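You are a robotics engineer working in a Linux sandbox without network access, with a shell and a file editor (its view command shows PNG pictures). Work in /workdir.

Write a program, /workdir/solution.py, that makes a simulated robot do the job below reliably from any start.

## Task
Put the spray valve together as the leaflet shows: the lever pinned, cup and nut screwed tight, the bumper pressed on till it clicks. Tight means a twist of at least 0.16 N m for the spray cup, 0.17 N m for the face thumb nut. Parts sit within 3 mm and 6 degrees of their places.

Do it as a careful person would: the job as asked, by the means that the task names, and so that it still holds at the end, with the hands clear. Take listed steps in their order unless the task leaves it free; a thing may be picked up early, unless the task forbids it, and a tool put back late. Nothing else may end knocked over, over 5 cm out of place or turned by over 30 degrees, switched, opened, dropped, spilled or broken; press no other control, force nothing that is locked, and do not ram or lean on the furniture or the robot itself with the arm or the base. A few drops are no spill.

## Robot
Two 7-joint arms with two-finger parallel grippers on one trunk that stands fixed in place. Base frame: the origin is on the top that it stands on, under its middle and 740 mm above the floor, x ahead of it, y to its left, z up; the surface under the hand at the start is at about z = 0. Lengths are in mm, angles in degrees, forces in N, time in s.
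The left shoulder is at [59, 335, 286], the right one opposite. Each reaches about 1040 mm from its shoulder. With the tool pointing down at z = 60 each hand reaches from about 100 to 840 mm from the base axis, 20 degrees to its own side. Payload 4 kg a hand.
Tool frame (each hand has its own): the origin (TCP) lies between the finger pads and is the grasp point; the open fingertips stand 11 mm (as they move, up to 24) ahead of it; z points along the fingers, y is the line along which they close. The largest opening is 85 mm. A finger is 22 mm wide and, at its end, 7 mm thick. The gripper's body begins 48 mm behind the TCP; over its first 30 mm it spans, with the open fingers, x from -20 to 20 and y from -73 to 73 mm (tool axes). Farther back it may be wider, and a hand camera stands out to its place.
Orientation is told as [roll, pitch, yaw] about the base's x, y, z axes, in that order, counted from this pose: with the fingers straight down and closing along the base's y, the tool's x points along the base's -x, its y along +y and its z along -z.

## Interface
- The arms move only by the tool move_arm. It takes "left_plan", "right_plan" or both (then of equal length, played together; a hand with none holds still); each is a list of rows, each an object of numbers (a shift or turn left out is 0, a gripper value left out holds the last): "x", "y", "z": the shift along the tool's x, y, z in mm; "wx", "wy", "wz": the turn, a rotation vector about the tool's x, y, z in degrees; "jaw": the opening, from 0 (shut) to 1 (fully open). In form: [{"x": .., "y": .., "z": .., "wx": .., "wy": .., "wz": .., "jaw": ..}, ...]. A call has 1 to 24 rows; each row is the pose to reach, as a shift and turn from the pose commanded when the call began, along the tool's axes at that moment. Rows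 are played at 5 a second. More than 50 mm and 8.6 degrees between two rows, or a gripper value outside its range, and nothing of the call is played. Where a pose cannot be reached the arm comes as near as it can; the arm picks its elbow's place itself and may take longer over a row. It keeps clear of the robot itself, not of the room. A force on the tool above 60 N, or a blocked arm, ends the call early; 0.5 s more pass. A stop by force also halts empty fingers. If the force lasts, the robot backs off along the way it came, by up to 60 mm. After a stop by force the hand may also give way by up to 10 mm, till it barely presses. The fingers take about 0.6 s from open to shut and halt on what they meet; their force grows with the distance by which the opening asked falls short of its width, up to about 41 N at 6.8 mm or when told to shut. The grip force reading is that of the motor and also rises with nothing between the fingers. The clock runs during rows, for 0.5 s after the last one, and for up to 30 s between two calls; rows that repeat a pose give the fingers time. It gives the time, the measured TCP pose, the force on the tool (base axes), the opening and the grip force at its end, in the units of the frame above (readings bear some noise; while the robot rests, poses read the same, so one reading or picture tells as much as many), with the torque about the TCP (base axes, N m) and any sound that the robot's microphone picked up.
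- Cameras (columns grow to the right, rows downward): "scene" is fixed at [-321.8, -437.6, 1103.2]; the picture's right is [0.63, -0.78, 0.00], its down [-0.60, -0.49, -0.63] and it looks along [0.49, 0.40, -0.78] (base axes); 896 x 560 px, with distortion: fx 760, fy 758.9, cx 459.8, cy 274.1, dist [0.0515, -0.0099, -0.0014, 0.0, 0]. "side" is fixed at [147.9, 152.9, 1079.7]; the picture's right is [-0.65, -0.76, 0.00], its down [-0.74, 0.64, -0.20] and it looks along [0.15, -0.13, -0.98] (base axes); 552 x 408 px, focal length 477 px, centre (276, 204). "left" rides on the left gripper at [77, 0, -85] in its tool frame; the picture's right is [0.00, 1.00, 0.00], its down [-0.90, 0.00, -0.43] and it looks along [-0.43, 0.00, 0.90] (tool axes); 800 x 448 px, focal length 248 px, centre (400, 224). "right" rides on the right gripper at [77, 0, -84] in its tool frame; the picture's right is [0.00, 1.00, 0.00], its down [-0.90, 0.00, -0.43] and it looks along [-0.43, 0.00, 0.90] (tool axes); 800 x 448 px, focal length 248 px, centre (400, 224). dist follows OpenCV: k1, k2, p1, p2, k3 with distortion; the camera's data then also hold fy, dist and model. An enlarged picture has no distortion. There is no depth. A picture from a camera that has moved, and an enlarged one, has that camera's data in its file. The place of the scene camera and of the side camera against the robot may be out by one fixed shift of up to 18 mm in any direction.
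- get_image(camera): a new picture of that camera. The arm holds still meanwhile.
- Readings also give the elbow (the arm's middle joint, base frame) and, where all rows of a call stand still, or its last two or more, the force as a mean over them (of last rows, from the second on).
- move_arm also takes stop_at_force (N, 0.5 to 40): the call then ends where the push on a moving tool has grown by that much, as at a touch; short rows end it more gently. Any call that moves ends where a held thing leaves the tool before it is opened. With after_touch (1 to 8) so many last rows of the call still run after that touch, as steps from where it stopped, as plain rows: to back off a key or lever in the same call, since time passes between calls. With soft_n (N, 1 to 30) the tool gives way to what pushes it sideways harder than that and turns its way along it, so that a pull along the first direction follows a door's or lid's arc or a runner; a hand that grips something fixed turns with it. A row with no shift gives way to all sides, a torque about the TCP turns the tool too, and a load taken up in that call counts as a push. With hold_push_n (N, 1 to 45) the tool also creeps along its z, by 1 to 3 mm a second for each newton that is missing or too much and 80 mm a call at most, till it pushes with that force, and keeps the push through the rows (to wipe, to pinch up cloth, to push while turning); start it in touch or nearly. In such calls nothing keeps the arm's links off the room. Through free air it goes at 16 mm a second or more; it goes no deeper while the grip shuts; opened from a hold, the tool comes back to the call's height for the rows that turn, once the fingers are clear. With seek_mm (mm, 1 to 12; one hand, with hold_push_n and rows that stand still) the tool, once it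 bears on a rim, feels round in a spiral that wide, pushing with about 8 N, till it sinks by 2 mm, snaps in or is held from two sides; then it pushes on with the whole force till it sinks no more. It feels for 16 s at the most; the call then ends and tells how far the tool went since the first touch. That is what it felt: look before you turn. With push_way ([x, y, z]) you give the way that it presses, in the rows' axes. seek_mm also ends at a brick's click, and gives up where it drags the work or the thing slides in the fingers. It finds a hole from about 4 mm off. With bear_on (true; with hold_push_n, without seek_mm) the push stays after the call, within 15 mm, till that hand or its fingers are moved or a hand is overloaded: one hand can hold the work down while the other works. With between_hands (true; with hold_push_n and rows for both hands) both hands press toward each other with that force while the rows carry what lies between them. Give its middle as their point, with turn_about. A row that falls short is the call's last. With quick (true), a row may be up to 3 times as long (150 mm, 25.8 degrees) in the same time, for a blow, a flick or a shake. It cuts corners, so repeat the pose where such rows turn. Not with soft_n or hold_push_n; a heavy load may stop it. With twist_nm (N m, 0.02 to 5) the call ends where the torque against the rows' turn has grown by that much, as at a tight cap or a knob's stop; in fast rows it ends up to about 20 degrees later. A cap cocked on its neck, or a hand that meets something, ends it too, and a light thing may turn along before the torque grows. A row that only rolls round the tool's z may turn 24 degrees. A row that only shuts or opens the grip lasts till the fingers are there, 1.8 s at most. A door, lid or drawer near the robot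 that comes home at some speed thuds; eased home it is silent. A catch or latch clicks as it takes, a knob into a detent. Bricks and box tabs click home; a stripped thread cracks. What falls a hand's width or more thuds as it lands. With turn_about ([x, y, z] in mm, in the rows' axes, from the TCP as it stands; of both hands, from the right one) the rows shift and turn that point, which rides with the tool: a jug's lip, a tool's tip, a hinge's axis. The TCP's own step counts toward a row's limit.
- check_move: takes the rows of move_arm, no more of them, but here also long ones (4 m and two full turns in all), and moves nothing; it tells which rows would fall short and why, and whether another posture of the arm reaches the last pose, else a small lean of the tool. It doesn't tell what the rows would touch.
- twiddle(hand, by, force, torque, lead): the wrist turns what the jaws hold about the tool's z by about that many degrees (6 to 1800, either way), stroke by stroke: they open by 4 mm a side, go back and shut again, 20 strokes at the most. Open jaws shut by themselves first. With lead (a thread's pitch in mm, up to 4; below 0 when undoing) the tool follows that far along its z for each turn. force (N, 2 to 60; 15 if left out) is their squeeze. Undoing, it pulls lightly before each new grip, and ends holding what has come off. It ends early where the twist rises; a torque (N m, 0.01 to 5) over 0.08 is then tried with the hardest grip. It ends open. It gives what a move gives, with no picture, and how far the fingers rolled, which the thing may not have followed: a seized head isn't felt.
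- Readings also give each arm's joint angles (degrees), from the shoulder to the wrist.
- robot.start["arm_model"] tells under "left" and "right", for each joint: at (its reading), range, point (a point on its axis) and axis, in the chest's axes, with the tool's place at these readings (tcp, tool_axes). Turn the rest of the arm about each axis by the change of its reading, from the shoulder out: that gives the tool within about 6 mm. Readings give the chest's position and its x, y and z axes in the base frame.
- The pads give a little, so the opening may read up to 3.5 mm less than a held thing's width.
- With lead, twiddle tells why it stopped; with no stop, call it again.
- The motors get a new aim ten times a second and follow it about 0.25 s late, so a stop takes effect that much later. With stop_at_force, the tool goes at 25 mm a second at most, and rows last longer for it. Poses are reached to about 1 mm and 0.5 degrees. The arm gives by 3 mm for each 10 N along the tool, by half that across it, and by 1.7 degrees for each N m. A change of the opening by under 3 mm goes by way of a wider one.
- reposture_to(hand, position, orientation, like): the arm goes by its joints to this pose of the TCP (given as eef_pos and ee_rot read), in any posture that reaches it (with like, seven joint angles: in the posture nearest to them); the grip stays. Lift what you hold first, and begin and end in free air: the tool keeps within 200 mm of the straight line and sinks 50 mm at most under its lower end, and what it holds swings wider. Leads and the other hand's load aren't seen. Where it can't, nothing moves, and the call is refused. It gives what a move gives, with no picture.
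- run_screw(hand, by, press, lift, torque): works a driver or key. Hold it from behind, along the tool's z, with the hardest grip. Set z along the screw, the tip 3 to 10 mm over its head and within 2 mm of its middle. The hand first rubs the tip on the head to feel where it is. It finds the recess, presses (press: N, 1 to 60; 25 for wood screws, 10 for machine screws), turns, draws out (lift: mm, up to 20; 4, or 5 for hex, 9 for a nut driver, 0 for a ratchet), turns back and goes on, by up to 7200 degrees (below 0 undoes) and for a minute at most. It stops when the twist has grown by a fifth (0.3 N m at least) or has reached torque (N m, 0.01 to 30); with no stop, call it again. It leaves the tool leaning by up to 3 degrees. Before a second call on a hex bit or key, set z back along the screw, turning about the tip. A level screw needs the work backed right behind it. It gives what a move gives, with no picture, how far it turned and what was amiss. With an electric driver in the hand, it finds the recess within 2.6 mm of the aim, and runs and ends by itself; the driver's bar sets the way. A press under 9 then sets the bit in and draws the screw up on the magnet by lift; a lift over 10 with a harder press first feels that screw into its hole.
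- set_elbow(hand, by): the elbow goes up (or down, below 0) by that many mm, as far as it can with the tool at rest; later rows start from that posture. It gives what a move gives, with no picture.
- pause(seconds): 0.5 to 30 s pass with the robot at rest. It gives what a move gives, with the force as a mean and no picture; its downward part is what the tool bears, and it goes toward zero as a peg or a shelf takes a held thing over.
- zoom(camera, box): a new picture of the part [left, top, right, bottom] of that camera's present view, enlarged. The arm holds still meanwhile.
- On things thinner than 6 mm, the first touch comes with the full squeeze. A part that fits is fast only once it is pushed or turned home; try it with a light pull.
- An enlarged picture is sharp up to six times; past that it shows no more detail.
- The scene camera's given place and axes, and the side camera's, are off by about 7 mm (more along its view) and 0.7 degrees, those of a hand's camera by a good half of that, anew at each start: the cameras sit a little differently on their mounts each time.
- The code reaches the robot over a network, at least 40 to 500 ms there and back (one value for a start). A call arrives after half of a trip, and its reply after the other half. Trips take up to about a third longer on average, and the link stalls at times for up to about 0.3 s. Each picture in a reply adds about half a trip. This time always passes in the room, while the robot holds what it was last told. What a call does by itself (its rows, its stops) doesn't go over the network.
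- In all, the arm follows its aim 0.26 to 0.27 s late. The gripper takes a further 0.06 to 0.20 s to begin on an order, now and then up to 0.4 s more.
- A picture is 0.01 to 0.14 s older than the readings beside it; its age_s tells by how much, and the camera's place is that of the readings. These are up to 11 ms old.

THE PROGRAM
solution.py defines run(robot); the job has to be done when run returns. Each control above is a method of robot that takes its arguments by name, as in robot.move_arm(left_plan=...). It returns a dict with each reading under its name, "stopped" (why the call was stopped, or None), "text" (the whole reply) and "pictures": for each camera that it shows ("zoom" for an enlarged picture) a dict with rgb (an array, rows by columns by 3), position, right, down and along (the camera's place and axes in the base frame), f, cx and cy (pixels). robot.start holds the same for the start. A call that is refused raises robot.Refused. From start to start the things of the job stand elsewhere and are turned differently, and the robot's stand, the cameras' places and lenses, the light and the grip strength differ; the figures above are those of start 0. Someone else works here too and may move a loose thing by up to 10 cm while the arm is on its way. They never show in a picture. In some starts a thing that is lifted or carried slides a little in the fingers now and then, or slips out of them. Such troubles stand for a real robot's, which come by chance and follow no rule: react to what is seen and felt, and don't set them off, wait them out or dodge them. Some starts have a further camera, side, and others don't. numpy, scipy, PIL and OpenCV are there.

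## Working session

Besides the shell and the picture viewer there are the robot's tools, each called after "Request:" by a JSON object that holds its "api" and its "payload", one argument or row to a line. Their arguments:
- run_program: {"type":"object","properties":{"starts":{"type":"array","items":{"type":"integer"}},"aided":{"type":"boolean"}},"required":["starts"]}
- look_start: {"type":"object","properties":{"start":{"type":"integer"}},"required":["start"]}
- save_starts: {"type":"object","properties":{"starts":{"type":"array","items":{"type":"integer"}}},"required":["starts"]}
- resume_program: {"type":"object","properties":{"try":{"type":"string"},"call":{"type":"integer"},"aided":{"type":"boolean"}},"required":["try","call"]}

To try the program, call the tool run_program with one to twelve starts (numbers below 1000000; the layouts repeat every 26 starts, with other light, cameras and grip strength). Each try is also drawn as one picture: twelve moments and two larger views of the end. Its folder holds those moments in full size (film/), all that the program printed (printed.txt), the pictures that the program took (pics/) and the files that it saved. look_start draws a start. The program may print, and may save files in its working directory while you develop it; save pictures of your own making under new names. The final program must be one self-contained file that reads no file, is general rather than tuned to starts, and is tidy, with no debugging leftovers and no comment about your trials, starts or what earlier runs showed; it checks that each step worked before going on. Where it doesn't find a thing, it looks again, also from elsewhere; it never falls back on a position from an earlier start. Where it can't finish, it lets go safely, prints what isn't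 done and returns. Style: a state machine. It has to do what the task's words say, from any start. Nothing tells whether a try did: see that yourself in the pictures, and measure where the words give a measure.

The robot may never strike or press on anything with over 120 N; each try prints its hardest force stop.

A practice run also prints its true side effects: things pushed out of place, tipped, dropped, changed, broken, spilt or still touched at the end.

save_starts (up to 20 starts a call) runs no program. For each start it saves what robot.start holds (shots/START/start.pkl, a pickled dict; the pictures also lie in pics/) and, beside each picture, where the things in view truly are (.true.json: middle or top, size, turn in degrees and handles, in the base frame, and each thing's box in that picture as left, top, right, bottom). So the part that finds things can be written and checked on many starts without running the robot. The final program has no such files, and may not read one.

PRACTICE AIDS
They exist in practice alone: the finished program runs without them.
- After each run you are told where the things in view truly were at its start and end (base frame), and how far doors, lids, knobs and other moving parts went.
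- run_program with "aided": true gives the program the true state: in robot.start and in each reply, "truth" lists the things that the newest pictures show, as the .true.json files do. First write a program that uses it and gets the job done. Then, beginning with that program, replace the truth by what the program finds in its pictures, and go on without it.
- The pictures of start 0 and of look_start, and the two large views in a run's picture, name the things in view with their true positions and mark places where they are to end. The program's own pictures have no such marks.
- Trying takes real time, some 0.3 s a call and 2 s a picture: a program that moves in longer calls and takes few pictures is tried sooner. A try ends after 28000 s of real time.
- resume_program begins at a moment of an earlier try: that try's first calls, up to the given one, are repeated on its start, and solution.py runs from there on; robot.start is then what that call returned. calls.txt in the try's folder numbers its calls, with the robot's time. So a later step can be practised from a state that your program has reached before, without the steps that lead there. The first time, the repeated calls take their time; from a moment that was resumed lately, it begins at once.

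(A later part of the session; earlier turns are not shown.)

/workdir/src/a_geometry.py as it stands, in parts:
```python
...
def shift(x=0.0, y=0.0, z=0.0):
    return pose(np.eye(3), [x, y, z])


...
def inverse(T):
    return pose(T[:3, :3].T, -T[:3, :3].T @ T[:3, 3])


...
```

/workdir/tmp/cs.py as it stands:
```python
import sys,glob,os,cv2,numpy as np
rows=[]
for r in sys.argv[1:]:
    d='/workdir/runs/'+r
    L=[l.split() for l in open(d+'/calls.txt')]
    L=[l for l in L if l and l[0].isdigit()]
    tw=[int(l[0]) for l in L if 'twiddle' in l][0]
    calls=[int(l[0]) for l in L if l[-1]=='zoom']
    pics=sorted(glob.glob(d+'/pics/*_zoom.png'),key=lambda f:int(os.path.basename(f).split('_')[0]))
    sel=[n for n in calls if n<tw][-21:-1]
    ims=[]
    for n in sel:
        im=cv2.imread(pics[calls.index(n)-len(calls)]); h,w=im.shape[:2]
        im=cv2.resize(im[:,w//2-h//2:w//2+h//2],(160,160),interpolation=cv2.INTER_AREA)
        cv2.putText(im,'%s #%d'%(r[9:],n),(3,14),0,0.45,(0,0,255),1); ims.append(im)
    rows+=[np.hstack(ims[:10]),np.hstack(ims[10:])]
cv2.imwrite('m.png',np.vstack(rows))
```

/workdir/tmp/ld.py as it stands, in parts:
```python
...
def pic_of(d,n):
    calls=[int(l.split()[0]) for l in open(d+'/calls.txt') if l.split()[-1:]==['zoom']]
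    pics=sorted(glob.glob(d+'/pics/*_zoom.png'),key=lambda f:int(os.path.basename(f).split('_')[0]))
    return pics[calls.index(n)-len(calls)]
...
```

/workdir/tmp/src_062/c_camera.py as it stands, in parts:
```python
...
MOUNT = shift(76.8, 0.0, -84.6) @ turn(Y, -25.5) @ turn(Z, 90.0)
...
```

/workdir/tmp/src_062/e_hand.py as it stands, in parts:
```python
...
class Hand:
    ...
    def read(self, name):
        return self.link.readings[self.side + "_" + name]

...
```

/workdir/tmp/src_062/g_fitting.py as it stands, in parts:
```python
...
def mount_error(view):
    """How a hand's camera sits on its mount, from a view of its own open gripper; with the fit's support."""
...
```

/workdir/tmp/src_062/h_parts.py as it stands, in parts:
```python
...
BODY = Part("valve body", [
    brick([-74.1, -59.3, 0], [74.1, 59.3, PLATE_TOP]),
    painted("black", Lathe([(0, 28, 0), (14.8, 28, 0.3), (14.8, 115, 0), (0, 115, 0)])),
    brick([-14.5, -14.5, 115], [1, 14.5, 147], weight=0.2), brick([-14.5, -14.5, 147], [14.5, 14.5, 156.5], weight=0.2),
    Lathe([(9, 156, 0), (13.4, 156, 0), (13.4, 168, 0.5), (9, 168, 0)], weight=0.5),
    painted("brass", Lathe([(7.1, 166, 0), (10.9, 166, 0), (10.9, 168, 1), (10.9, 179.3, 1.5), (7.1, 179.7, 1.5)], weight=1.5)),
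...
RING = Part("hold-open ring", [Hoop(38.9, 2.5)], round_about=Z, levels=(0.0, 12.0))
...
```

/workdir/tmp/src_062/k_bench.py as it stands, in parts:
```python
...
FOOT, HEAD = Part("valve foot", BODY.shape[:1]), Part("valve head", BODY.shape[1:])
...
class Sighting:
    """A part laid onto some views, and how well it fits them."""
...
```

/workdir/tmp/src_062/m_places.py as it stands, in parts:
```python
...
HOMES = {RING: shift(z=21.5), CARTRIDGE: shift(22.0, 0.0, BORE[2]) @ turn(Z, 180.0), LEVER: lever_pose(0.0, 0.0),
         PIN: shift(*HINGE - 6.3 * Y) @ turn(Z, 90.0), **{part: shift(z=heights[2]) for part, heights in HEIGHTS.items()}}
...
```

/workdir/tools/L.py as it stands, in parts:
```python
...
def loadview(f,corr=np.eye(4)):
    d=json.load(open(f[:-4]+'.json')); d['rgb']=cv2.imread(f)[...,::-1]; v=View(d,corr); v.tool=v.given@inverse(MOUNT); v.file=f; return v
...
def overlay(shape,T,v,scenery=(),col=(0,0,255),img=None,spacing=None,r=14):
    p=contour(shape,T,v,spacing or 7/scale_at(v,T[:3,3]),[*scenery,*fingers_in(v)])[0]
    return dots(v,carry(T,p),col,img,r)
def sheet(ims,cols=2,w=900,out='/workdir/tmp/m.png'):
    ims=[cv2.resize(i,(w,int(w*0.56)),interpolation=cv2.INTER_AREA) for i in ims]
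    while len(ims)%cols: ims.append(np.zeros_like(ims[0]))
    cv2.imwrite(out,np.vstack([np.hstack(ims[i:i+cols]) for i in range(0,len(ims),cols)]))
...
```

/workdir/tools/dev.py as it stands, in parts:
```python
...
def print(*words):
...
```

View /workdir/tmp/m.png

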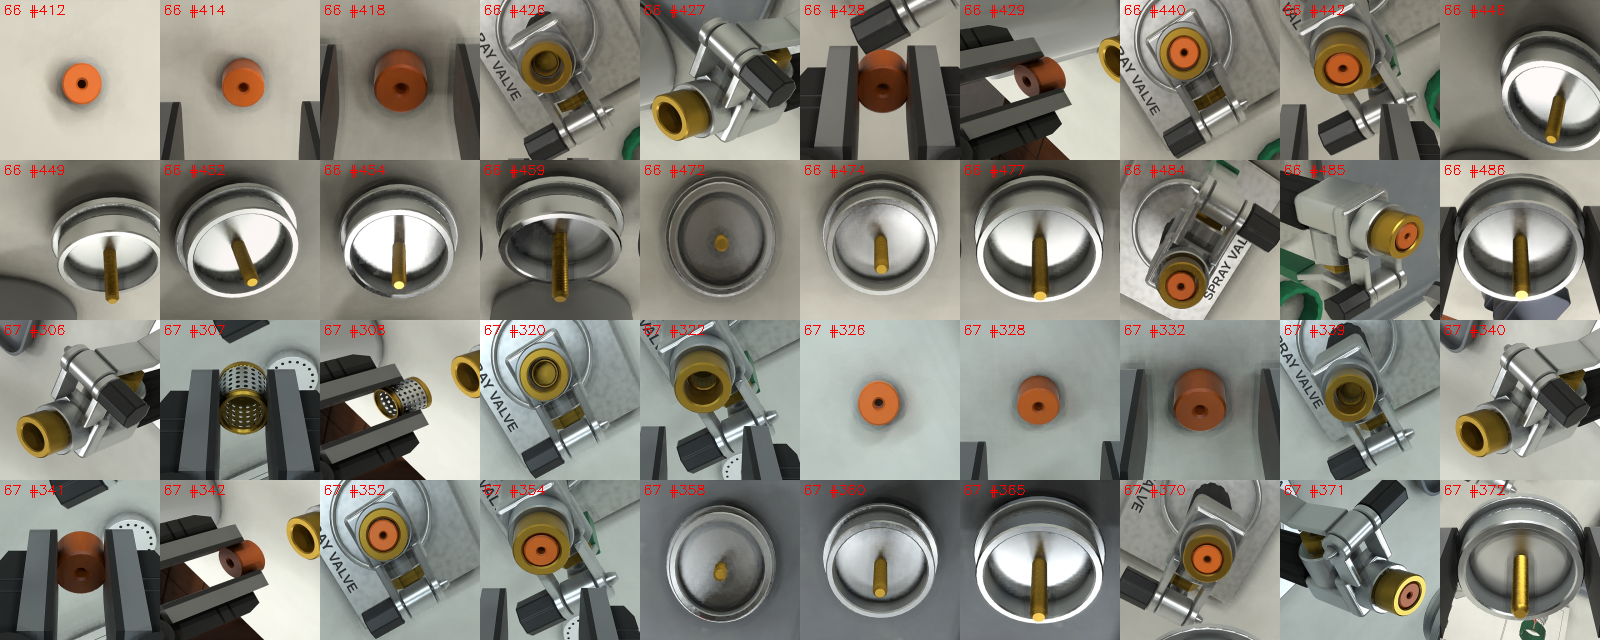

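Request:
{"api": "run_program", "payload": {
  "starts": [68,69,70,71,1016,20003,300010,777761]
}}

```text
start 68: the program ran to its end; ended at 1048 s after 456 calls; force stops 0; side effects: none; picture: runs/063_start68/film.png
truly, at the start (base frame, mm): spray valve body middle [263.0, 72.0, 90.0], turned 79.0 degrees; hold-open ring middle [410.0, 494.0, 15.0], turned -95.0 degrees; valve cartridge middle [279.0, 388.0, 19.0], turned -5.0 degrees; squeeze lever middle [357.0, -129.0, 20.0], turned -90.0 degrees; pivot pin middle [296.0, 495.0, 18.0], turned -95.0 degrees; mesh strainer middle [505.0, 440.0, 11.0], turned -172.0 degrees; flow restrictor middle [504.0, 492.0, 9.0], turned 144.0 degrees; face gasket middle [380.0, -240.0, 15.0], turned -90.0 degrees; spray face middle [483.0, 12.0, 6.0], turned -134.0 degrees; spray cup middle [193.0, -119.0, 23.0], turned 68.0 degrees; face thumb nut middle [493.0, 84.0, 8.0], turned 146.0 degrees; rubber bumper middle [598.0, 437.0, 11.0], turned 12.0 degrees; grey parts tray middle [375.0, 437.0, 9.0], turned -95.0 degrees; spray valve leaflet middle [675.0, 110.0, 133.0], turned -90.0 degrees; grey parts tray middle [390.0, -185.0, 7.0], turned -90.0 degrees
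truly, at the end (base frame, mm): spray valve body middle [340.0, 61.0, 90.0], turned 1.0 degrees; hold-open ring middle [341.0, 60.0, 22.0], turned -119.0 degrees; valve cartridge middle [363.0, 61.0, 130.0], turned 178.0 degrees; squeeze lever middle [387.0, 61.0, 104.0], turned 1.0 degrees; pivot pin middle [379.0, 54.0, 158.0], turned 1.0 degrees; mesh strainer middle [340.0, 61.0, 163.0], turned 83.0 degrees; flow restrictor middle [340.0, 61.0, 175.0], turned 83.0 degrees; face gasket middle [341.0, 61.0, 190.0], turned -164.0 degrees; spray face middle [340.0, 61.0, 198.0], turned -119.0 degrees; spray cup middle [340.0, 61.0, 191.0], turned -70.0 degrees; face thumb nut middle [340.0, 61.0, 212.0], turned -14.0 degrees; rubber bumper middle [340.0, 61.0, 195.0], turned -137.0 degrees; grey parts tray middle [375.0, 437.0, 9.0], turned -95.0 degrees
truly, parts that move: brown carton right wall turns from 90 (shut) to 0 (open) degrees: 2 at the start, 2 to 2 on the way, 2 at the end; brown carton back top flap turns from 90 (shut) to 0 (open) degrees: 0 at the start, 0 to 0 on the way, 0 at the end
The spray valve is put together.

start 69: the program ran to its end; ended at 1177 s after 465 calls; force stops 0; side effects: none; picture: runs/063_start69/film.png
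truly, at the start (base frame, mm): spray valve body middle [290.0, 183.0, 90.0], turned -162.0 degrees; hold-open ring middle [329.0, 614.0, 15.0], turned -86.0 degrees; valve cartridge middle [217.0, 488.0, 19.0], turned 4.0 degrees; squeeze lever middle [307.0, -29.0, 20.0], turned -90.0 degrees; pivot pin middle [216.0, 596.0, 18.0], turned -86.0 degrees; mesh strainer middle [365.0, 324.0, 7.0], turned 71.0 degrees; flow restrictor middle [490.0, 214.0, 5.0], turned -114.0 degrees; face gasket middle [330.0, -140.0, 15.0], turned -90.0 degrees; spray face middle [422.0, -115.0, 10.0], turned -151.0 degrees; spray cup middle [212.0, -171.0, 27.0], turned -177.0 degrees; face thumb nut middle [337.0, -82.0, 12.0], turned -175.0 degrees; rubber bumper middle [434.0, 314.0, 11.0], turned 158.0 degrees; spray valve leaflet middle [625.0, 210.0, 133.0], turned -90.0 degrees; grey parts tray middle [340.0, -85.0, 7.0], turned -90.0 degrees; grey parts tray middle [303.0, 552.0, 9.0], turned -86.0 degrees
truly, at the end (base frame, mm): spray valve body middle [321.0, 158.0, 90.0], turned -12.0 degrees; hold-open ring middle [320.0, 157.0, 22.0], turned -132.0 degrees; valve cartridge middle [342.0, 154.0, 130.0], turned -166.0 degrees; squeeze lever middle [366.0, 149.0, 104.0], turned -12.0 degrees; pivot pin middle [357.0, 144.0, 158.0], turned -12.0 degrees; mesh strainer middle [321.0, 158.0, 163.0], turned -29.0 degrees; face gasket middle [321.0, 158.0, 190.0], turned -77.0 degrees; spray face middle [321.0, 158.0, 198.0], turned -138.0 degrees; spray cup middle [321.0, 158.0, 191.0], turned 91.0 degrees; face thumb nut middle [321.0, 158.0, 212.0], turned 102.0 degrees; rubber bumper middle [321.0, 158.0, 195.0], turned -144.0 degrees; grey parts tray middle [303.0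, 552.0, 9.0], turned -86.0 degrees
truly, parts that move: brown carton right top flap turns from 90 (shut) to 0 (open) degrees: -0 at the start, -0 to -0 on the way, -0 at the end; brown carton right wall turns from 90 (shut) to 0 (open) degrees: 2 at the start, 2 to 2 on the way, 2 at the end
The spray valve is put together.

start 70: the program ran to its end; ended at 1492 s after 709 calls; force stops 0; side effects: none; picture: runs/063_start70/film.png
truly, at the start (base frame, mm): spray valve body middle [317.0, 113.0, 90.0], turned 73.0 degrees; hold-open ring middle [415.0, 430.0, 15.0], turned -95.0 degrees; valve cartridge middle [284.0, 324.0, 19.0], turned -5.0 degrees; squeeze lever middle [358.0, -179.0, 20.0], turned -90.0 degrees; pivot pin middle [301.0, 430.0, 18.0], turned -95.0 degrees; mesh strainer middle [496.0, 478.0, 11.0], turned -79.0 degrees; flow restrictor middle [601.0, 304.0, 5.0], turned 70.0 degrees; face gasket middle [380.0, -290.0, 15.0], turned -90.0 degrees; spray face middle [471.0, -35.0, 6.0], turned -80.0 degrees; spray cup middle [245.0, -331.0, 27.0], turned -158.0 degrees; face thumb nut middle [330.0, -271.0, 12.0], turned 66.0 degrees; rubber bumper middle [514.0, 83.0, 11.0], turned 41.0 degrees; grey parts tray middle [390.0, -235.0, 7.0], turned -90.0 degrees; spray valve leaflet middle [675.0, 60.0, 133.0], turned -90.0 degrees
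truly, at the end (base frame, mm): spray valve body middle [340.0, 77.0, 90.0], turned 0.0 degrees; hold-open ring middle [340.0, 77.0, 22.0], turned -157.0 degrees; valve cartridge middle [362.0, 77.0, 130.0], turned -147.0 degrees; squeeze lever middle [386.0, 77.0, 104.0], turned 0.0 degrees; pivot pin middle [378.0, 70.0, 158.0], turned 0.0 degrees; mesh strainer middle [340.0, 77.0, 163.0], turned -163.0 degrees; flow restrictor middle [340.0, 76.0, 175.0], turned -44.0 degrees; face gasket middle [340.0, 76.0, 190.0], turned -133.0 degrees; spray face middle [340.0, 77.0, 198.0], turned -92.0 degrees; spray cup middle [340.0, 77.0, 191.0], turned -38.0 degrees; face thumb nut middle [340.0, 77.0, 212.0], turned -60.0 degrees; rubber bumper middle [340.0, 77.0, 195.0], turned -48.0 degrees; grey parts tray middle [380.0, 373.0, 9.0], turned -95.0 degrees; red tape gun middle [298.0, 760.0, 29.0], turned 0.0 degrees
truly, parts that move: brown carton right top flap turns from 90 (shut) to 0 (open) degrees: -0 at the start, -0 to -0 on the way, -0 at the end
In centre_ring: the ring lay 2.7 mm off
In centre_ring: the ring lay 2.4 mm off
In centre_ring: the ring lay 3.9 mm off
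In centre_ring: the ring lay 5.0 mm off
In centre_ring: the ring lay 2.6 mm off
In centre_ring: the ring lay 2.2 mm off
In drop_in: the mesh strainer is not seen where it should be
In check_seat: the face gasket does not sit in its place
The spray valve is put together.

start 71: the program ran to its end; ended at 1289 s after 638 calls; force stops 0; side effects: none; picture: runs/063_start71/film.png
truly, at the start (base frame, mm): spray valve body middle [226.0, 195.0, 90.0], turned 136.0 degrees; hold-open ring middle [350.0, 499.0, 15.0], turned -89.0 degrees; valve cartridge middle [231.0, 380.0, 19.0], turned 1.0 degrees; squeeze lever middle [308.0, -79.0, 20.0], turned -90.0 degrees; pivot pin middle [236.0, 488.0, 18.0], turned -89.0 degrees; mesh strainer middle [378.0, 606.0, 7.0], turned -30.0 degrees; flow restrictor middle [272.0, 451.0, 9.0], turned -43.0 degrees; face gasket middle [330.0, -190.0, 15.0], turned -90.0 degrees; spray face middle [424.0, -137.0, 10.0], turned -143.0 degrees; spray cup middle [430.0, -38.0, 27.0], turned -9.0 degrees; face thumb nut middle [85.0, -68.0, 8.0], turned 141.0 degrees; rubber bumper middle [449.0, 383.0, 15.0], turned 77.0 degrees; grey parts tray middle [321.0, 439.0, 9.0], turned -89.0 degrees; spray valve leaflet middle [625.0, 160.0, 133.0], turned -90.0 degrees; grey parts tray middle [340.0, -135.0, 7.0], turned -90.0 degrees
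truly, at the end (base frame, mm): spray valve body middle [340.0, 100.0, 90.0], turned 0.0 degrees; hold-open ring middle [338.0, 99.0, 22.0], turned -124.0 degrees; valve cartridge middle [362.0, 100.0, 130.0], turned 154.0 degrees; squeeze lever middle [386.0, 100.0, 104.0], turned 0.0 degrees; pivot pin middle [378.0, 93.0, 158.0], turned 0.0 degrees; mesh strainer middle [339.0, 100.0, 163.0], turned 104.0 degrees; flow restrictor middle [340.0, 99.0, 175.0], turned -135.0 degrees; face gasket middle [339.0, 99.0, 190.0], turned -125.0 degrees; spray face middle [339.0, 99.0, 198.0], turned -138.0 degrees; spray cup middle [340.0, 100.0, 191.0], turned 132.0 degrees; face thumb nut middle [340.0, 100.0, 212.0], turned -90.0 degrees; rubber bumper middle [340.0, 100.0, 195.0], turned 108.0 degrees; grey parts tray middle [321.0, 439.0, 9.0], turned -89.0 degrees
truly, parts that move: brown carton right top flap turns from 90 (shut) to 0 (open) degrees: -0 at the start, -0 to -0 on the way, -0 at the end; brown carton right wall turns from 90 (shut) to 0 (open) degrees: 2 at the start, 2 to 2 on the way, 2 at the end
In pin_lever: the pivot pin does not go into its hole
The spray valve is put together.

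start 1016: the program ran to its end; ended at 1579 s after 765 calls; force stops 0; side effects: none; picture: runs/063_start1016/film.png
truly, at the start (base frame, mm): spray valve body middle [215.0, 94.0, 90.0], turned -95.0 degrees; hold-open ring middle [320.0, 415.0, 15.0], turned -90.0 degrees; valve cartridge middle [199.0, 298.0, 19.0], turned 0.0 degrees; squeeze lever middle [257.0, -179.0, 20.0], turned -90.0 degrees; pivot pin middle [206.0, 405.0, 18.0], turned -90.0 degrees; mesh strainer middle [-5.0, 287.0, 7.0], turned 33.0 degrees; flow restrictor middle [363.0, 256.0, 9.0], turned -132.0 degrees; face gasket middle [280.0, -290.0, 15.0], turned -90.0 degrees; spray face middle [379.0, 19.0, 6.0], turned -76.0 degrees; spray cup middle [230.0, -68.0, 23.0], turned -164.0 degrees; face thumb nut middle [373.0, -346.0, 12.0], turned 147.0 degrees; rubber bumper middle [363.0, 159.0, 11.0], turned -113.0 degrees; spray valve leaflet middle [573.0, 47.0, 133.0], turned -90.0 degrees; grey parts tray middle [290.0, -235.0, 7.0], turned -90.0 degrees; grey parts tray middle [290.0, 355.0, 9.0], turned -90.0 degrees
truly, at the end (base frame, mm): spray valve body middle [219.0, 136.0, 90.0], turned 0.0 degrees; hold-open ring middle [220.0, 136.0, 22.0], turned 123.0 degrees; valve cartridge middle [241.0, 136.0, 130.0], turned -174.0 degrees; squeeze lever middle [265.0, 136.0, 104.0], turned 0.0 degrees; pivot pin middle [257.0, 130.0, 158.0], turned 0.0 degrees; flow restrictor middle [220.0, 136.0, 175.0], turned -135.0 degrees; face gasket middle [219.0, 137.0, 190.0], turned -79.0 degrees; spray face middle [219.0, 136.0, 198.0], turned -146.0 degrees; spray cup middle [219.0, 136.0, 191.0], turned -19.0 degrees; face thumb nut middle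 [219.0, 136.0, 212.0], turned -106.0 degrees; rubber bumper middle [219.0, 136.0, 195.0], turned -173.0 degrees; grey parts tray middle [290.0, 355.0, 9.0], turned -90.0 degrees
In centre_ring: the ring lay 2.2 mm off
In drop_in: the right hand finds no way to its goal
In drop_in: the left hand finds no way to its goal
In drop_in: the right hand finds no way to its goal
The spray valve is put together.

start 20003: the program ran to its end; ended at 1037 s after 461 calls; force stops 0; side effects: none; picture: runs/063_start20003/film.png
truly, at the start (base frame, mm): spray valve body middle [282.0, 35.0, 90.0], turned -48.0 degrees; hold-open ring middle [420.0, 365.0, 15.0], turned -90.0 degrees; valve cartridge middle [299.0, 248.0, 19.0], turned 0.0 degrees; squeeze lever middle [358.0, -229.0, 20.0], turned -90.0 degrees; pivot pin middle [306.0, 355.0, 18.0], turned -90.0 degrees; mesh strainer middle [503.0, 27.0, 7.0], turned -126.0 degrees; flow restrictor middle [408.0, 446.0, 5.0], turned 67.0 degrees; face gasket middle [380.0, -340.0, 15.0], turned -90.0 degrees; spray face middle [469.0, -44.0, 6.0], turned -84.0 degrees; spray cup middle [478.0, -345.0, 27.0], turned 101.0 degrees; face thumb nut middle [464.0, 83.0, 8.0], turned 167.0 degrees; rubber bumper middle [524.0, 386.0, 15.0], turned -133.0 degrees; grey parts tray middle [390.0, 305.0, 9.0], turned -90.0 degrees; grey parts tray middle [390.0, -285.0, 7.0], turned -90.0 degrees; spray valve leaflet middle [675.0, 10.0, 133.0], turned -90.0 degrees
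truly, at the end (base frame, mm): spray valve body middle [318.0, 61.0, 90.0], turned 0.0 degrees; hold-open ring middle [317.0, 61.0, 22.0], turned -124.0 degrees; valve cartridge middle [341.0, 61.0, 130.0], turned -173.0 degrees; squeeze lever middle [365.0, 60.0, 104.0], turned -1.0 degrees; pivot pin middle [357.0, 54.0, 158.0], turned -1.0 degrees; mesh strainer middle [318.0, 60.0, 163.0], turned 140.0 degrees; flow restrictor middle [319.0, 61.0, 175.0], turned -52.0 degrees; face gasket middle [318.0, 61.0, 190.0], turned 15.0 degrees; spray face middle [319.0, 61.0, 198.0], turned -57.0 degrees; spray cup middle [318.0, 61.0, 191.0], turned -58.0 degrees; face thumb nut middle [318.0, 61.0, 212.0], turned -129.0 degrees; rubber bumper middle [318.0, 61.0, 195.0], turned -123.0 degrees; red tape gun middle [298.0, 710.0, 29.0], turned 0.0 degrees; grey parts tray middle [390.0, 306.0, 9.0], turned -90.0 degrees; grey parts tray middle [390.0, -285.0, 7.0], turned -90.0 degrees
truly, parts that move: brown carton right wall turns from 90 (shut) to 0 (open) degrees: 2 at the start, 2 to 2 on the way, 2 at the end; brown carton back top flap turns from 90 (shut) to 0 (open) degrees: 0 at the start, 0 to 0 on the way, 0 at the end
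The spray valve is put together.

start 300010: the program ran to its end; ended at 1491 s after 575 calls; force stops 0; side effects: none; picture: runs/063_start300010/film.png
truly, at the start (base frame, mm): spray valve body middle [333.0, -25.0, 90.0], turned -71.0 degrees; hold-open ring middle [408.0, 301.0, 15.0], turned -94.0 degrees; valve cartridge middle [279.0, 193.0, 19.0], turned -4.0 degrees; squeeze lever middle [358.0, -279.0, 20.0], turned -90.0 degrees; pivot pin middle [293.0, 299.0, 18.0], turned -94.0 degrees; mesh strainer middle [278.0, 364.0, 11.0], turned -125.0 degrees; flow restrictor middle [231.0, 315.0, 9.0], turned -88.0 degrees; face gasket middle [380.0, -390.0, 15.0], turned -90.0 degrees; spray face middle [386.0, -159.0, 6.0], turned 119.0 degrees; spray cup middle [196.0, -177.0, 23.0], turned -38.0 degrees; face thumb nut middle [307.0, -149.0, 8.0], turned 43.0 degrees; rubber bumper middle [463.0, 20.0, 11.0], turned 86.0 degrees; grey parts tray middle [390.0, -335.0, 7.0], turned -90.0 degrees; grey parts tray middle [373.0, 243.0, 9.0], turned -94.0 degrees; spray valve leaflet middle [675.0, -40.0, 133.0], turned -90.0 degrees
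truly, at the end (base frame, mm): spray valve body middle [320.0, 19.0, 90.0], turned 0.0 degrees; hold-open ring middle [322.0, 20.0, 22.0], turned -114.0 degrees; valve cartridge middle [343.0, 20.0, 130.0], turned 180.0 degrees; squeeze lever middle [367.0, 20.0, 104.0], turned 0.0 degrees; pivot pin middle [359.0, 13.0, 158.0], turned 0.0 degrees; mesh strainer middle [320.0, 20.0, 163.0], turned -105.0 degrees; flow restrictor middle [320.0, 19.0, 175.0], turned -136.0 degrees; face gasket middle [320.0, 20.0, 190.0], turned 9.0 degrees; spray face middle [320.0, 19.0, 198.0], turned 125.0 degrees; spray cup middle [320.0, 19.0, 191.0], turned 172.0 degrees; face thumb nut middle [320.0, 19.0, 212.0], turned -125.0 degrees; rubber bumper middle [320.0, 19.0, 195.0], turned -5.0 degrees; red tape gun middle [298.0, 660.0, 29.0], turned 0.0 degrees; grey parts tray middle [390.0, -335.0, 7.0], turned -90.0 degrees; grey parts tray middle [373.0, 243.0, 9.0], turned -94.0 degrees
In centre_ring: the ring lay 2.4 mm off
In centre_ring: the ring lay 3.2 mm off
The spray valve is put together.

start 777761: the program ran to its end; ended at 1110 s after 500 calls; force stops 0; side effects: none; picture: runs/063_start777761/film.png
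truly, at the start (base frame, mm): spray valve body middle [227.0, 96.0, 90.0], turned 145.0 degrees; hold-open ring middle [354.0, 506.0, 15.0], turned -94.0 degrees; valve cartridge middle [225.0, 397.0, 19.0], turned -4.0 degrees; squeeze lever middle [308.0, -129.0, 20.0], turned -90.0 degrees; pivot pin middle [239.0, 504.0, 18.0], turned -94.0 degrees; mesh strainer middle [187.0, 253.0, 7.0], turned 15.0 degrees; flow restrictor middle [428.0, 237.0, 5.0], turned -28.0 degrees; face gasket middle [330.0, -240.0, 15.0], turned -90.0 degrees; spray face middle [447.0, -25.0, 6.0], turned -112.0 degrees; spray cup middle [198.0, -130.0, 27.0], turned -102.0 degrees; face thumb nut middle [420.0, 52.0, 8.0], turned 177.0 degrees; rubber bumper middle [381.0, 393.0, 15.0], turned 25.0 degrees; spray valve leaflet middle [625.0, 110.0, 133.0], turned -90.0 degrees; grey parts tray middle [319.0, 448.0, 9.0], turned -94.0 degrees; grey parts tray middle [340.0, -185.0, 7.0], turned -90.0 degrees
truly, at the end (base frame, mm): spray valve body middle [301.0, 141.0, 90.0], turned 4.0 degrees; hold-open ring middle [301.0, 142.0, 22.0], turned 125.0 degrees; valve cartridge middle [324.0, 143.0, 130.0], turned -167.0 degrees; squeeze lever middle [348.0, 144.0, 104.0], turned 3.0 degrees; pivot pin middle [340.0, 137.0, 158.0], turned 3.0 degrees; mesh strainer middle [301.0, 141.0, 163.0], turned -41.0 degrees; flow restrictor middle [302.0, 141.0, 175.0], turned -57.0 degrees; face gasket middle [301.0, 141.0, 190.0], turned -117.0 degrees; spray face middle [301.0, 142.0, 198.0], turned 150.0 degrees; spray cup middle [301.0, 141.0, 191.0], turned 127.0 degrees; face thumb nut middle [301.0, 141.0, 212.0], turned 34.0 degrees; rubber bumper middle [301.0, 141.0,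 195.0], turned 47.0 degrees; grey parts tray middle [319.0, 448.0, 9.0], turned -94.0 degrees
truly, parts that move: brown carton right top flap turns from 90 (shut) to 0 (open) degrees: -0 at the start, -0 to -0 on the way, -0 at the end; brown carton right wall turns from 90 (shut) to 0 (open) degrees: 2 at the start, 2 to 2 on the way, 2 at the end
The spray valve is put together.
```

```bash
cd /workdir/tmp; python cs.py 063_start69 063_start1016; sed -n 60,260p ../runs/063_start70/calls.txt | awk '{printf "%s:%s ", $1, substr($4,1,2)}'; ls ../runs/063_start70/pics | head -8; cat ../runs/063_start70/pics/020_zoom.json
```

```text
60:zo 61:re 62:zo 63:mo 64:mo 65:mo 66:mo 67:mo 68:zo 69:mo 70:mo 71:mo 72:mo 73:mo 74:zo 75:re 76:zo 77:re 78:re 79:mo 80:zo 81:re 82:zo 83:mo 84:mo 85:mo 86:zo 87:mo 88:mo 89:mo 90:re 91:re 92:re 93:zo 94:zo 95:zo 96:zo 97:re 98:mo 99:mo 100:mo 101:mo 102:mo 103:mo 104:mo 105:mo 106:zo 107:mo 108:zo 109:mo 110:zo 111:mo 112:mo 113:mo 114:mo 115:re 116:re 117:zo 118:re 119:zo 120:re 121:re 122:mo 123:zo 124:re 125:zo 126:re 127:mo 128:mo 129:mo 130:zo 131:mo 132:mo 133:zo 134:mo 135:mo 136:mo 137:re 138:re 139:zo 140:re 141:re 142:zo 143:re 144:re 145:mo 146:zo 147:re 148:zo 149:re 150:mo 151:mo 152:mo 153:zo 154:mo 155:mo 156:zo 157:mo 158:zo 159:mo 160:zo 161:mo 162:mo 163:mo 164:re 165:re 166:zo 167:re 168:re 169:zo 170:re 171:re 172:mo 173:zo 174:re 175:zo 176:re 177:mo 178:mo 179:mo 180:mo 181:mo 182:zo 183:mo 184:mo 185:zo 186:mo 187:zo 188:mo 189:mo 190:mo 191:re 192:re 193:zo 194:re 195:re 196:zo 197:re 198:re 199:mo 200:zo 201:re 202:zo 203:re 204:mo 205:mo 206:zo 207:mo 208:mo 209:zo 210:mo 211:zo 212:mo 213:zo 214:mo 215:mo 216:mo 217:mo 218:re 219:re 220:zo 221:re 222:re 223:zo 224:re 225:re 226:mo 227:zo 228:re 229:zo 230:re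 231:mo 232:mo 233:mo 234:mo 235:mo 236:zo 237:mo 238:mo 239:zo 240:mo 241:zo 242:mo 243:zo 244:mo 245:mo 246:mo 247:re 248:re 249:zo 250:re 251:re 252:zo 253:re 254:re 255:mo 256:zo 257:re 258:zo 259:re 260:mo 000_left.json
000_left.png
000_right.json
000_right.png
000_scene.json
000_scene.png
000_side.json
000_side.png
{"position": [224.4, -231.3, 549.4], "right": [0.0032, 1.0, 0.0014], "down": [0.9027, -0.0035, 0.4303], "along": [0.4303, -0.0001, -0.9027], "f": 1481.9, "cx": 1048.1, "cy": -137.4, "age_s": 0.04}
```

View /workdir/tmp/m.png

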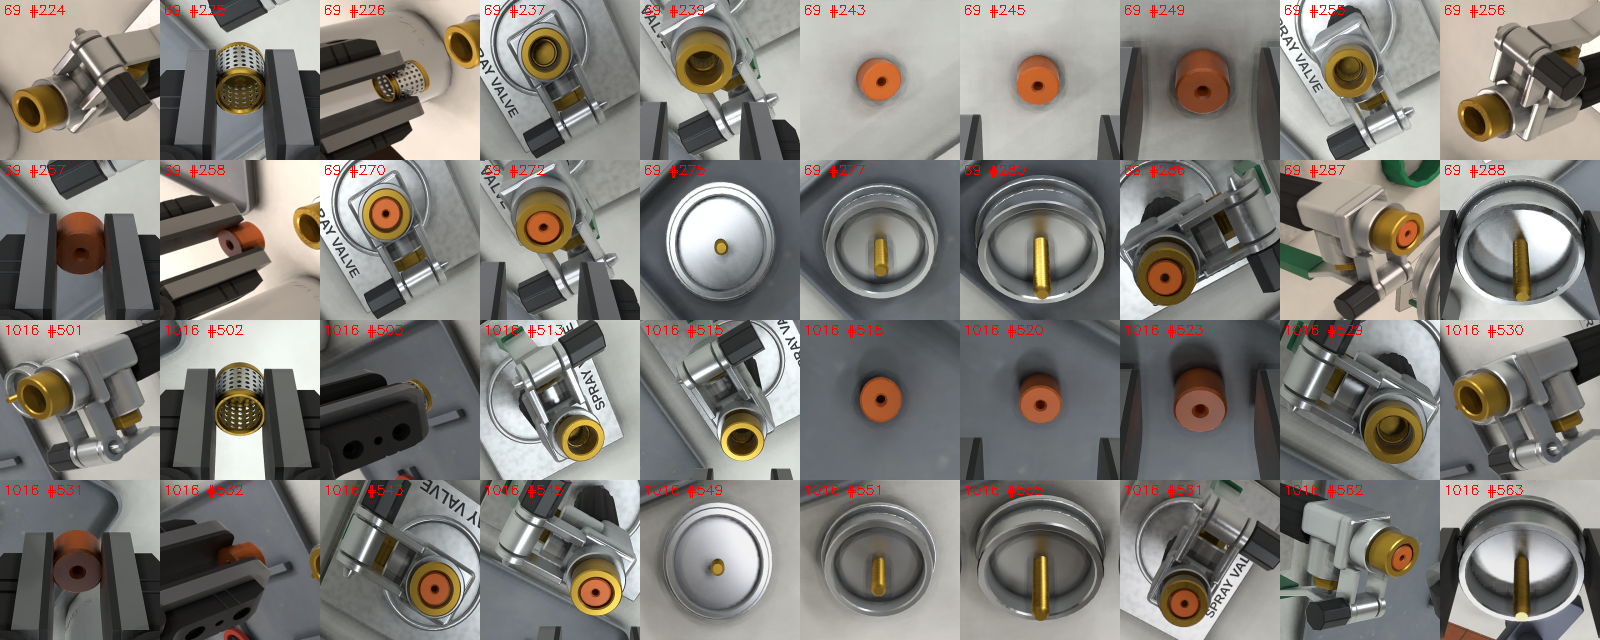

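```bash
cd /workdir/tmp; cat > t3.py <<'EOF'
exec(open('ld.py').read())
d='/workdir/runs/063_start70'
ims=[]
for n in (110,117,119,133,139,142,160,166,169,187,193,196):
    im=cv2.imread(pic_of(d,n)); cv2.putText(im,'#%d'%n,(10,50),0,1.5,(0,0,255),3); ims.append(im)
sheet(ims,3,520)
EOF
python t3.py
```

```text
(no output)
```

View /workdir/tmp/m.png

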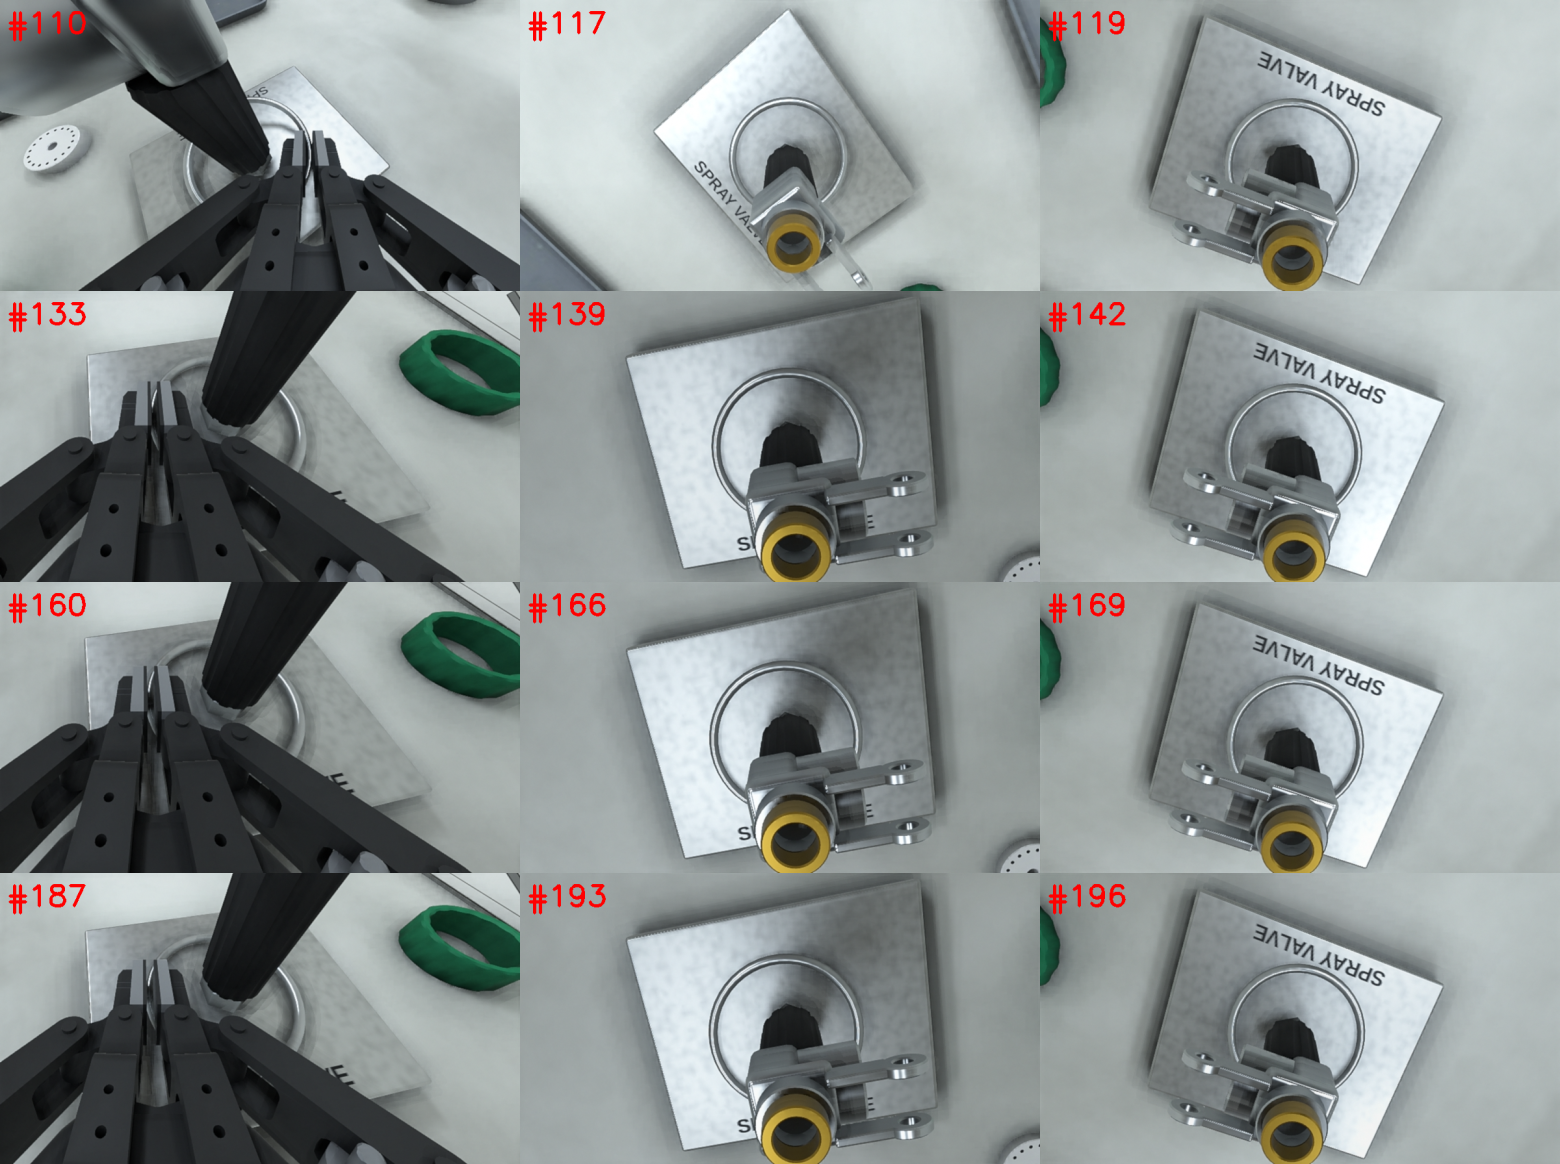

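```bash
cd /workdir/tmp; cat > t4.py <<'EOF'
exec(open('ld.py').read())
d='/workdir/runs/063_start70'
body=shift(340,77,0)
cor=[mount_error(loadview(pic_of(d,n)))[0] for n in (1,2)]
def V(n,c,opening):
    v=loadview(pic_of(d,n)); v.pose=v.given@c; v.tool=v.given@inverse(MOUNT); v.opening=opening; return v
def side(n):
    v=loadview(pic_of(d,n)); return v
ims=[]
for n,kind in [(117,'t'),(119,'t'),(130,'o'),(133,'h'),(139,'t'),(142,'t'),(153,'o'),(156,'h'),(158,'h'),(160,'h'),(166,'t'),(169,'t'),(182,'o'),(185,'h'),(187,'h'),(193,'t'),(196,'t'),(206,'o'),(209,'h'),(211,'h'),(213,'h'),(220,'t'),(223,'t'),(236,'o'),(239,'h'),(241,'h'),(243,'h'),(249,'t'),(252,'t')]:
    out=[]
    c=cor[0] if n<120 else cor[1]
    v=V(n,c,{'t':12,'o':14,'h':6.3}[kind])
    f=Sighting(FOOT,body,[v],[4,4,0,0,0,2],scenery=[(BODY.shape,body)])
    r=Sighting(RING,body@HOMES[RING]@shift(z=1.0*(kind=='h')),[v],[8,8,0,0,0,0],scenery=[(BODY.shape,body)])
    r0=Sighting(RING,body@HOMES[RING],[v],[8,8,0,0,0,0],scenery=[(BODY.shape,body)])
    print(n,kind,'tool',v.tool[:3,3],'foot',(f.pose-body)[:2,3],'%.2f'%f.merit,'ring',(r.pose-body)[:2,3],'%.2f'%r.merit,'err',(f.pose-r.pose)[:2,3],'flat',(f.pose-r0.pose)[:2,3],'%.2f'%r0.merit)
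    if n in (153,160,182,187): ims.append(overlay(RING.shape,r.pose,v,[(BODY.shape,body)],img=overlay(FOOT.shape,f.pose,v,[(BODY.shape,body)],col=(255,0,0))))
sheet(ims,2,800)
EOF
python t4.py
```

```text
117 t tool [338.9  74.2 273.4] foot [ 0.5 -0.6] 0.48 ring [-1.4  1.4] 0.64 err [ 1.9 -2. ] flat [ 1.9 -2. ] 0.64
119 t tool [338.5  74.5 275. ] foot [0.3 0.8] 0.74 ring [-2.   1.9] 0.72 err [ 2.2 -1.1] flat [ 2.2 -1.1] 0.72
130 o tool [298.7  68.6  39.5] foot [-2.1 -0.1] 0.55 ring [-2.7 -0.2] 0.42 err [0.6 0.1] flat [0.6 0.1] 0.42
133 h tool [298.7  68.6  39.4] foot [-2.2 -0.1] 0.29 ring [-2.6 -3.6] 0.28 err [0.4 3.5] flat [-1.8  2.8] 0.34
139 t tool [338.4  74.7 274. ] foot [-1.6  1.7] 0.49 ring [-1.9  1.3] 0.52 err [0.3 0.4] flat [0.3 0.4] 0.52
142 t tool [338.9  74.  274.7] foot [-0.1 -1.4] 0.58 ring [ 0.3 -3.5] 0.52 err [-0.3  2. ] flat [-0.3  2. ] 0.52
153 o tool [298.8  64.4  39.5] foot [-2.2  0.1] 0.46 ring [-2.2 -3.2] 0.42 err [-0.1  3.3] flat [-0.1  3.3] 0.42
156 h tool [298.3  64.5  39.8] foot [-2.3 -0.2] 0.34 ring [-1.3 -5.9] 0.28 err [-1.   5.7] flat [-1.8  5.3] 0.34
158 h tool [296.3  67.7  40.9] foot [-2.1 -0. ] 0.32 ring [-4.4 -2.3] 0.32 err [2.2 2.3] flat [-0.1  1. ] 0.31
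160 h tool [296.7  66.4  40.8] foot [-2.1 -0.2] 0.32 ring [-4.  -3.6] 0.30 err [1.9 3.3] flat [-0.3  2.2] 0.30
166 t tool [338.5  74.  274.1] foot [-1.5  1.6] 0.49 ring [-3.3  0.6] 0.53 err [1.8 1. ] flat [1.8 1. ] 0.53
169 t tool [338.5  74.  274.7] foot [-0.2 -1.5] 0.58 ring [-1.5 -4.1] 0.53 err [1.3 2.6] flat [1.3 2.6] 0.53
182 o tool [295.7  65.   39.2] foot [-1.9  0.4] 0.46 ring [-1.6 -1.3] 0.38 err [-0.3  1.7] flat [-0.3  1.7] 0.38
185 h tool [295.6  65.1  39.2] foot [ 3.9 -0.1] 0.33 ring [-3.8 -6.7] 0.30 err [7.7 6.7] flat [6.9 5.7] 0.33
187 h tool [296.   66.3  39.3] foot [ 3.9 -0.4] 0.33 ring [-4.8 -5.5] 0.31 err [8.7 5.1] flat [6.5 4.1] 0.31
193 t tool [338.5  74.8 273.9] foot [-1.6  1.7] 0.49 ring [-3.9 -0.3] 0.53 err [2.3 2. ] flat [2.3 2. ] 0.53
196 t tool [338.4  73.8 274.4] foot [-0.  -1.5] 0.58 ring [-1.8 -5.2] 0.53 err [1.8 3.7] flat [1.8 3.7] 0.53
206 o tool [296.6  64.6  39.5] foot [-2.1  0.3] 0.43 ring [-2.1 -2.3] 0.40 err [0.1 2.6] flat [0.1 2.6] 0.40
209 h tool [296.9  63.7  40.1] foot [-2.1 -0. ] 0.39 ring [-3.  -7.9] 0.27 err [0.9 7.9] flat [-0.5  7.7] 0.31
211 h tool [297.7  70.5  40.9] foot [-2.5 -0.3] 0.34 ring [-0.8 -0.8] 0.36 err [-1.7  0.5] flat [-4.7  2.6] 0.34
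213 h tool [297.8  70.3  39.6] foot [-2.3 -0.4] 0.33 ring [-2.  -2.5] 0.29 err [-0.4  2.2] flat [0.4 2.1] 0.32
220 t tool [338.5  74.4 273.7] foot [-1.5  1.8] 0.49 ring [-2.1  1.5] 0.53 err [0.6 0.3] flat [0.6 0.3] 0.53
223 t tool [338.6  74.3 274.2] foot [-0.2 -1.6] 0.58 ring [-0.2 -3.6] 0.53 err [-0.  2.] flat [-0.  2.] 0.53
236 o tool [298.2  65.4  39.4] foot [-2.1 -0.2] 0.47 ring [-2.4 -3.5] 0.41 err [0.3 3.3] flat [0.3 3.3] 0.41
239 h tool [298.3  65.3  39.4] foot [-2.2 -0.3] 0.33 ring [ -2.1 -10.8] 0.30 err [-0.1 10.5] flat [-0.9  9.6] 0.29
241 h tool [297.3  73.2  40.3] foot [-2.4 -0.3] 0.35 ring [-2.1 -1.8] 0.31 err [-0.2  1.6] flat [-3.2  3.2] 0.32
243 h tool [298.5  73.5  40.2] foot [-2.4 -0.4] 0.35 ring [-1.1 -1.6] 0.31 err [-1.3  1.2] flat [-1.8  0.2] 0.29
249 t tool [338.7  74.1 274. ] foot [-1.5  1.7] 0.49 ring [-2.3  2.3] 0.52 err [ 0.8 -0.6] flat [ 0.8 -0.6] 0.52
252 t tool [338.8  74.1 274.5] foot [ 0.1 -1.5] 0.58 ring [-0.1 -2.6] 0.52 err [0.2 1. ] flat [0.2 1. ] 0.52
```

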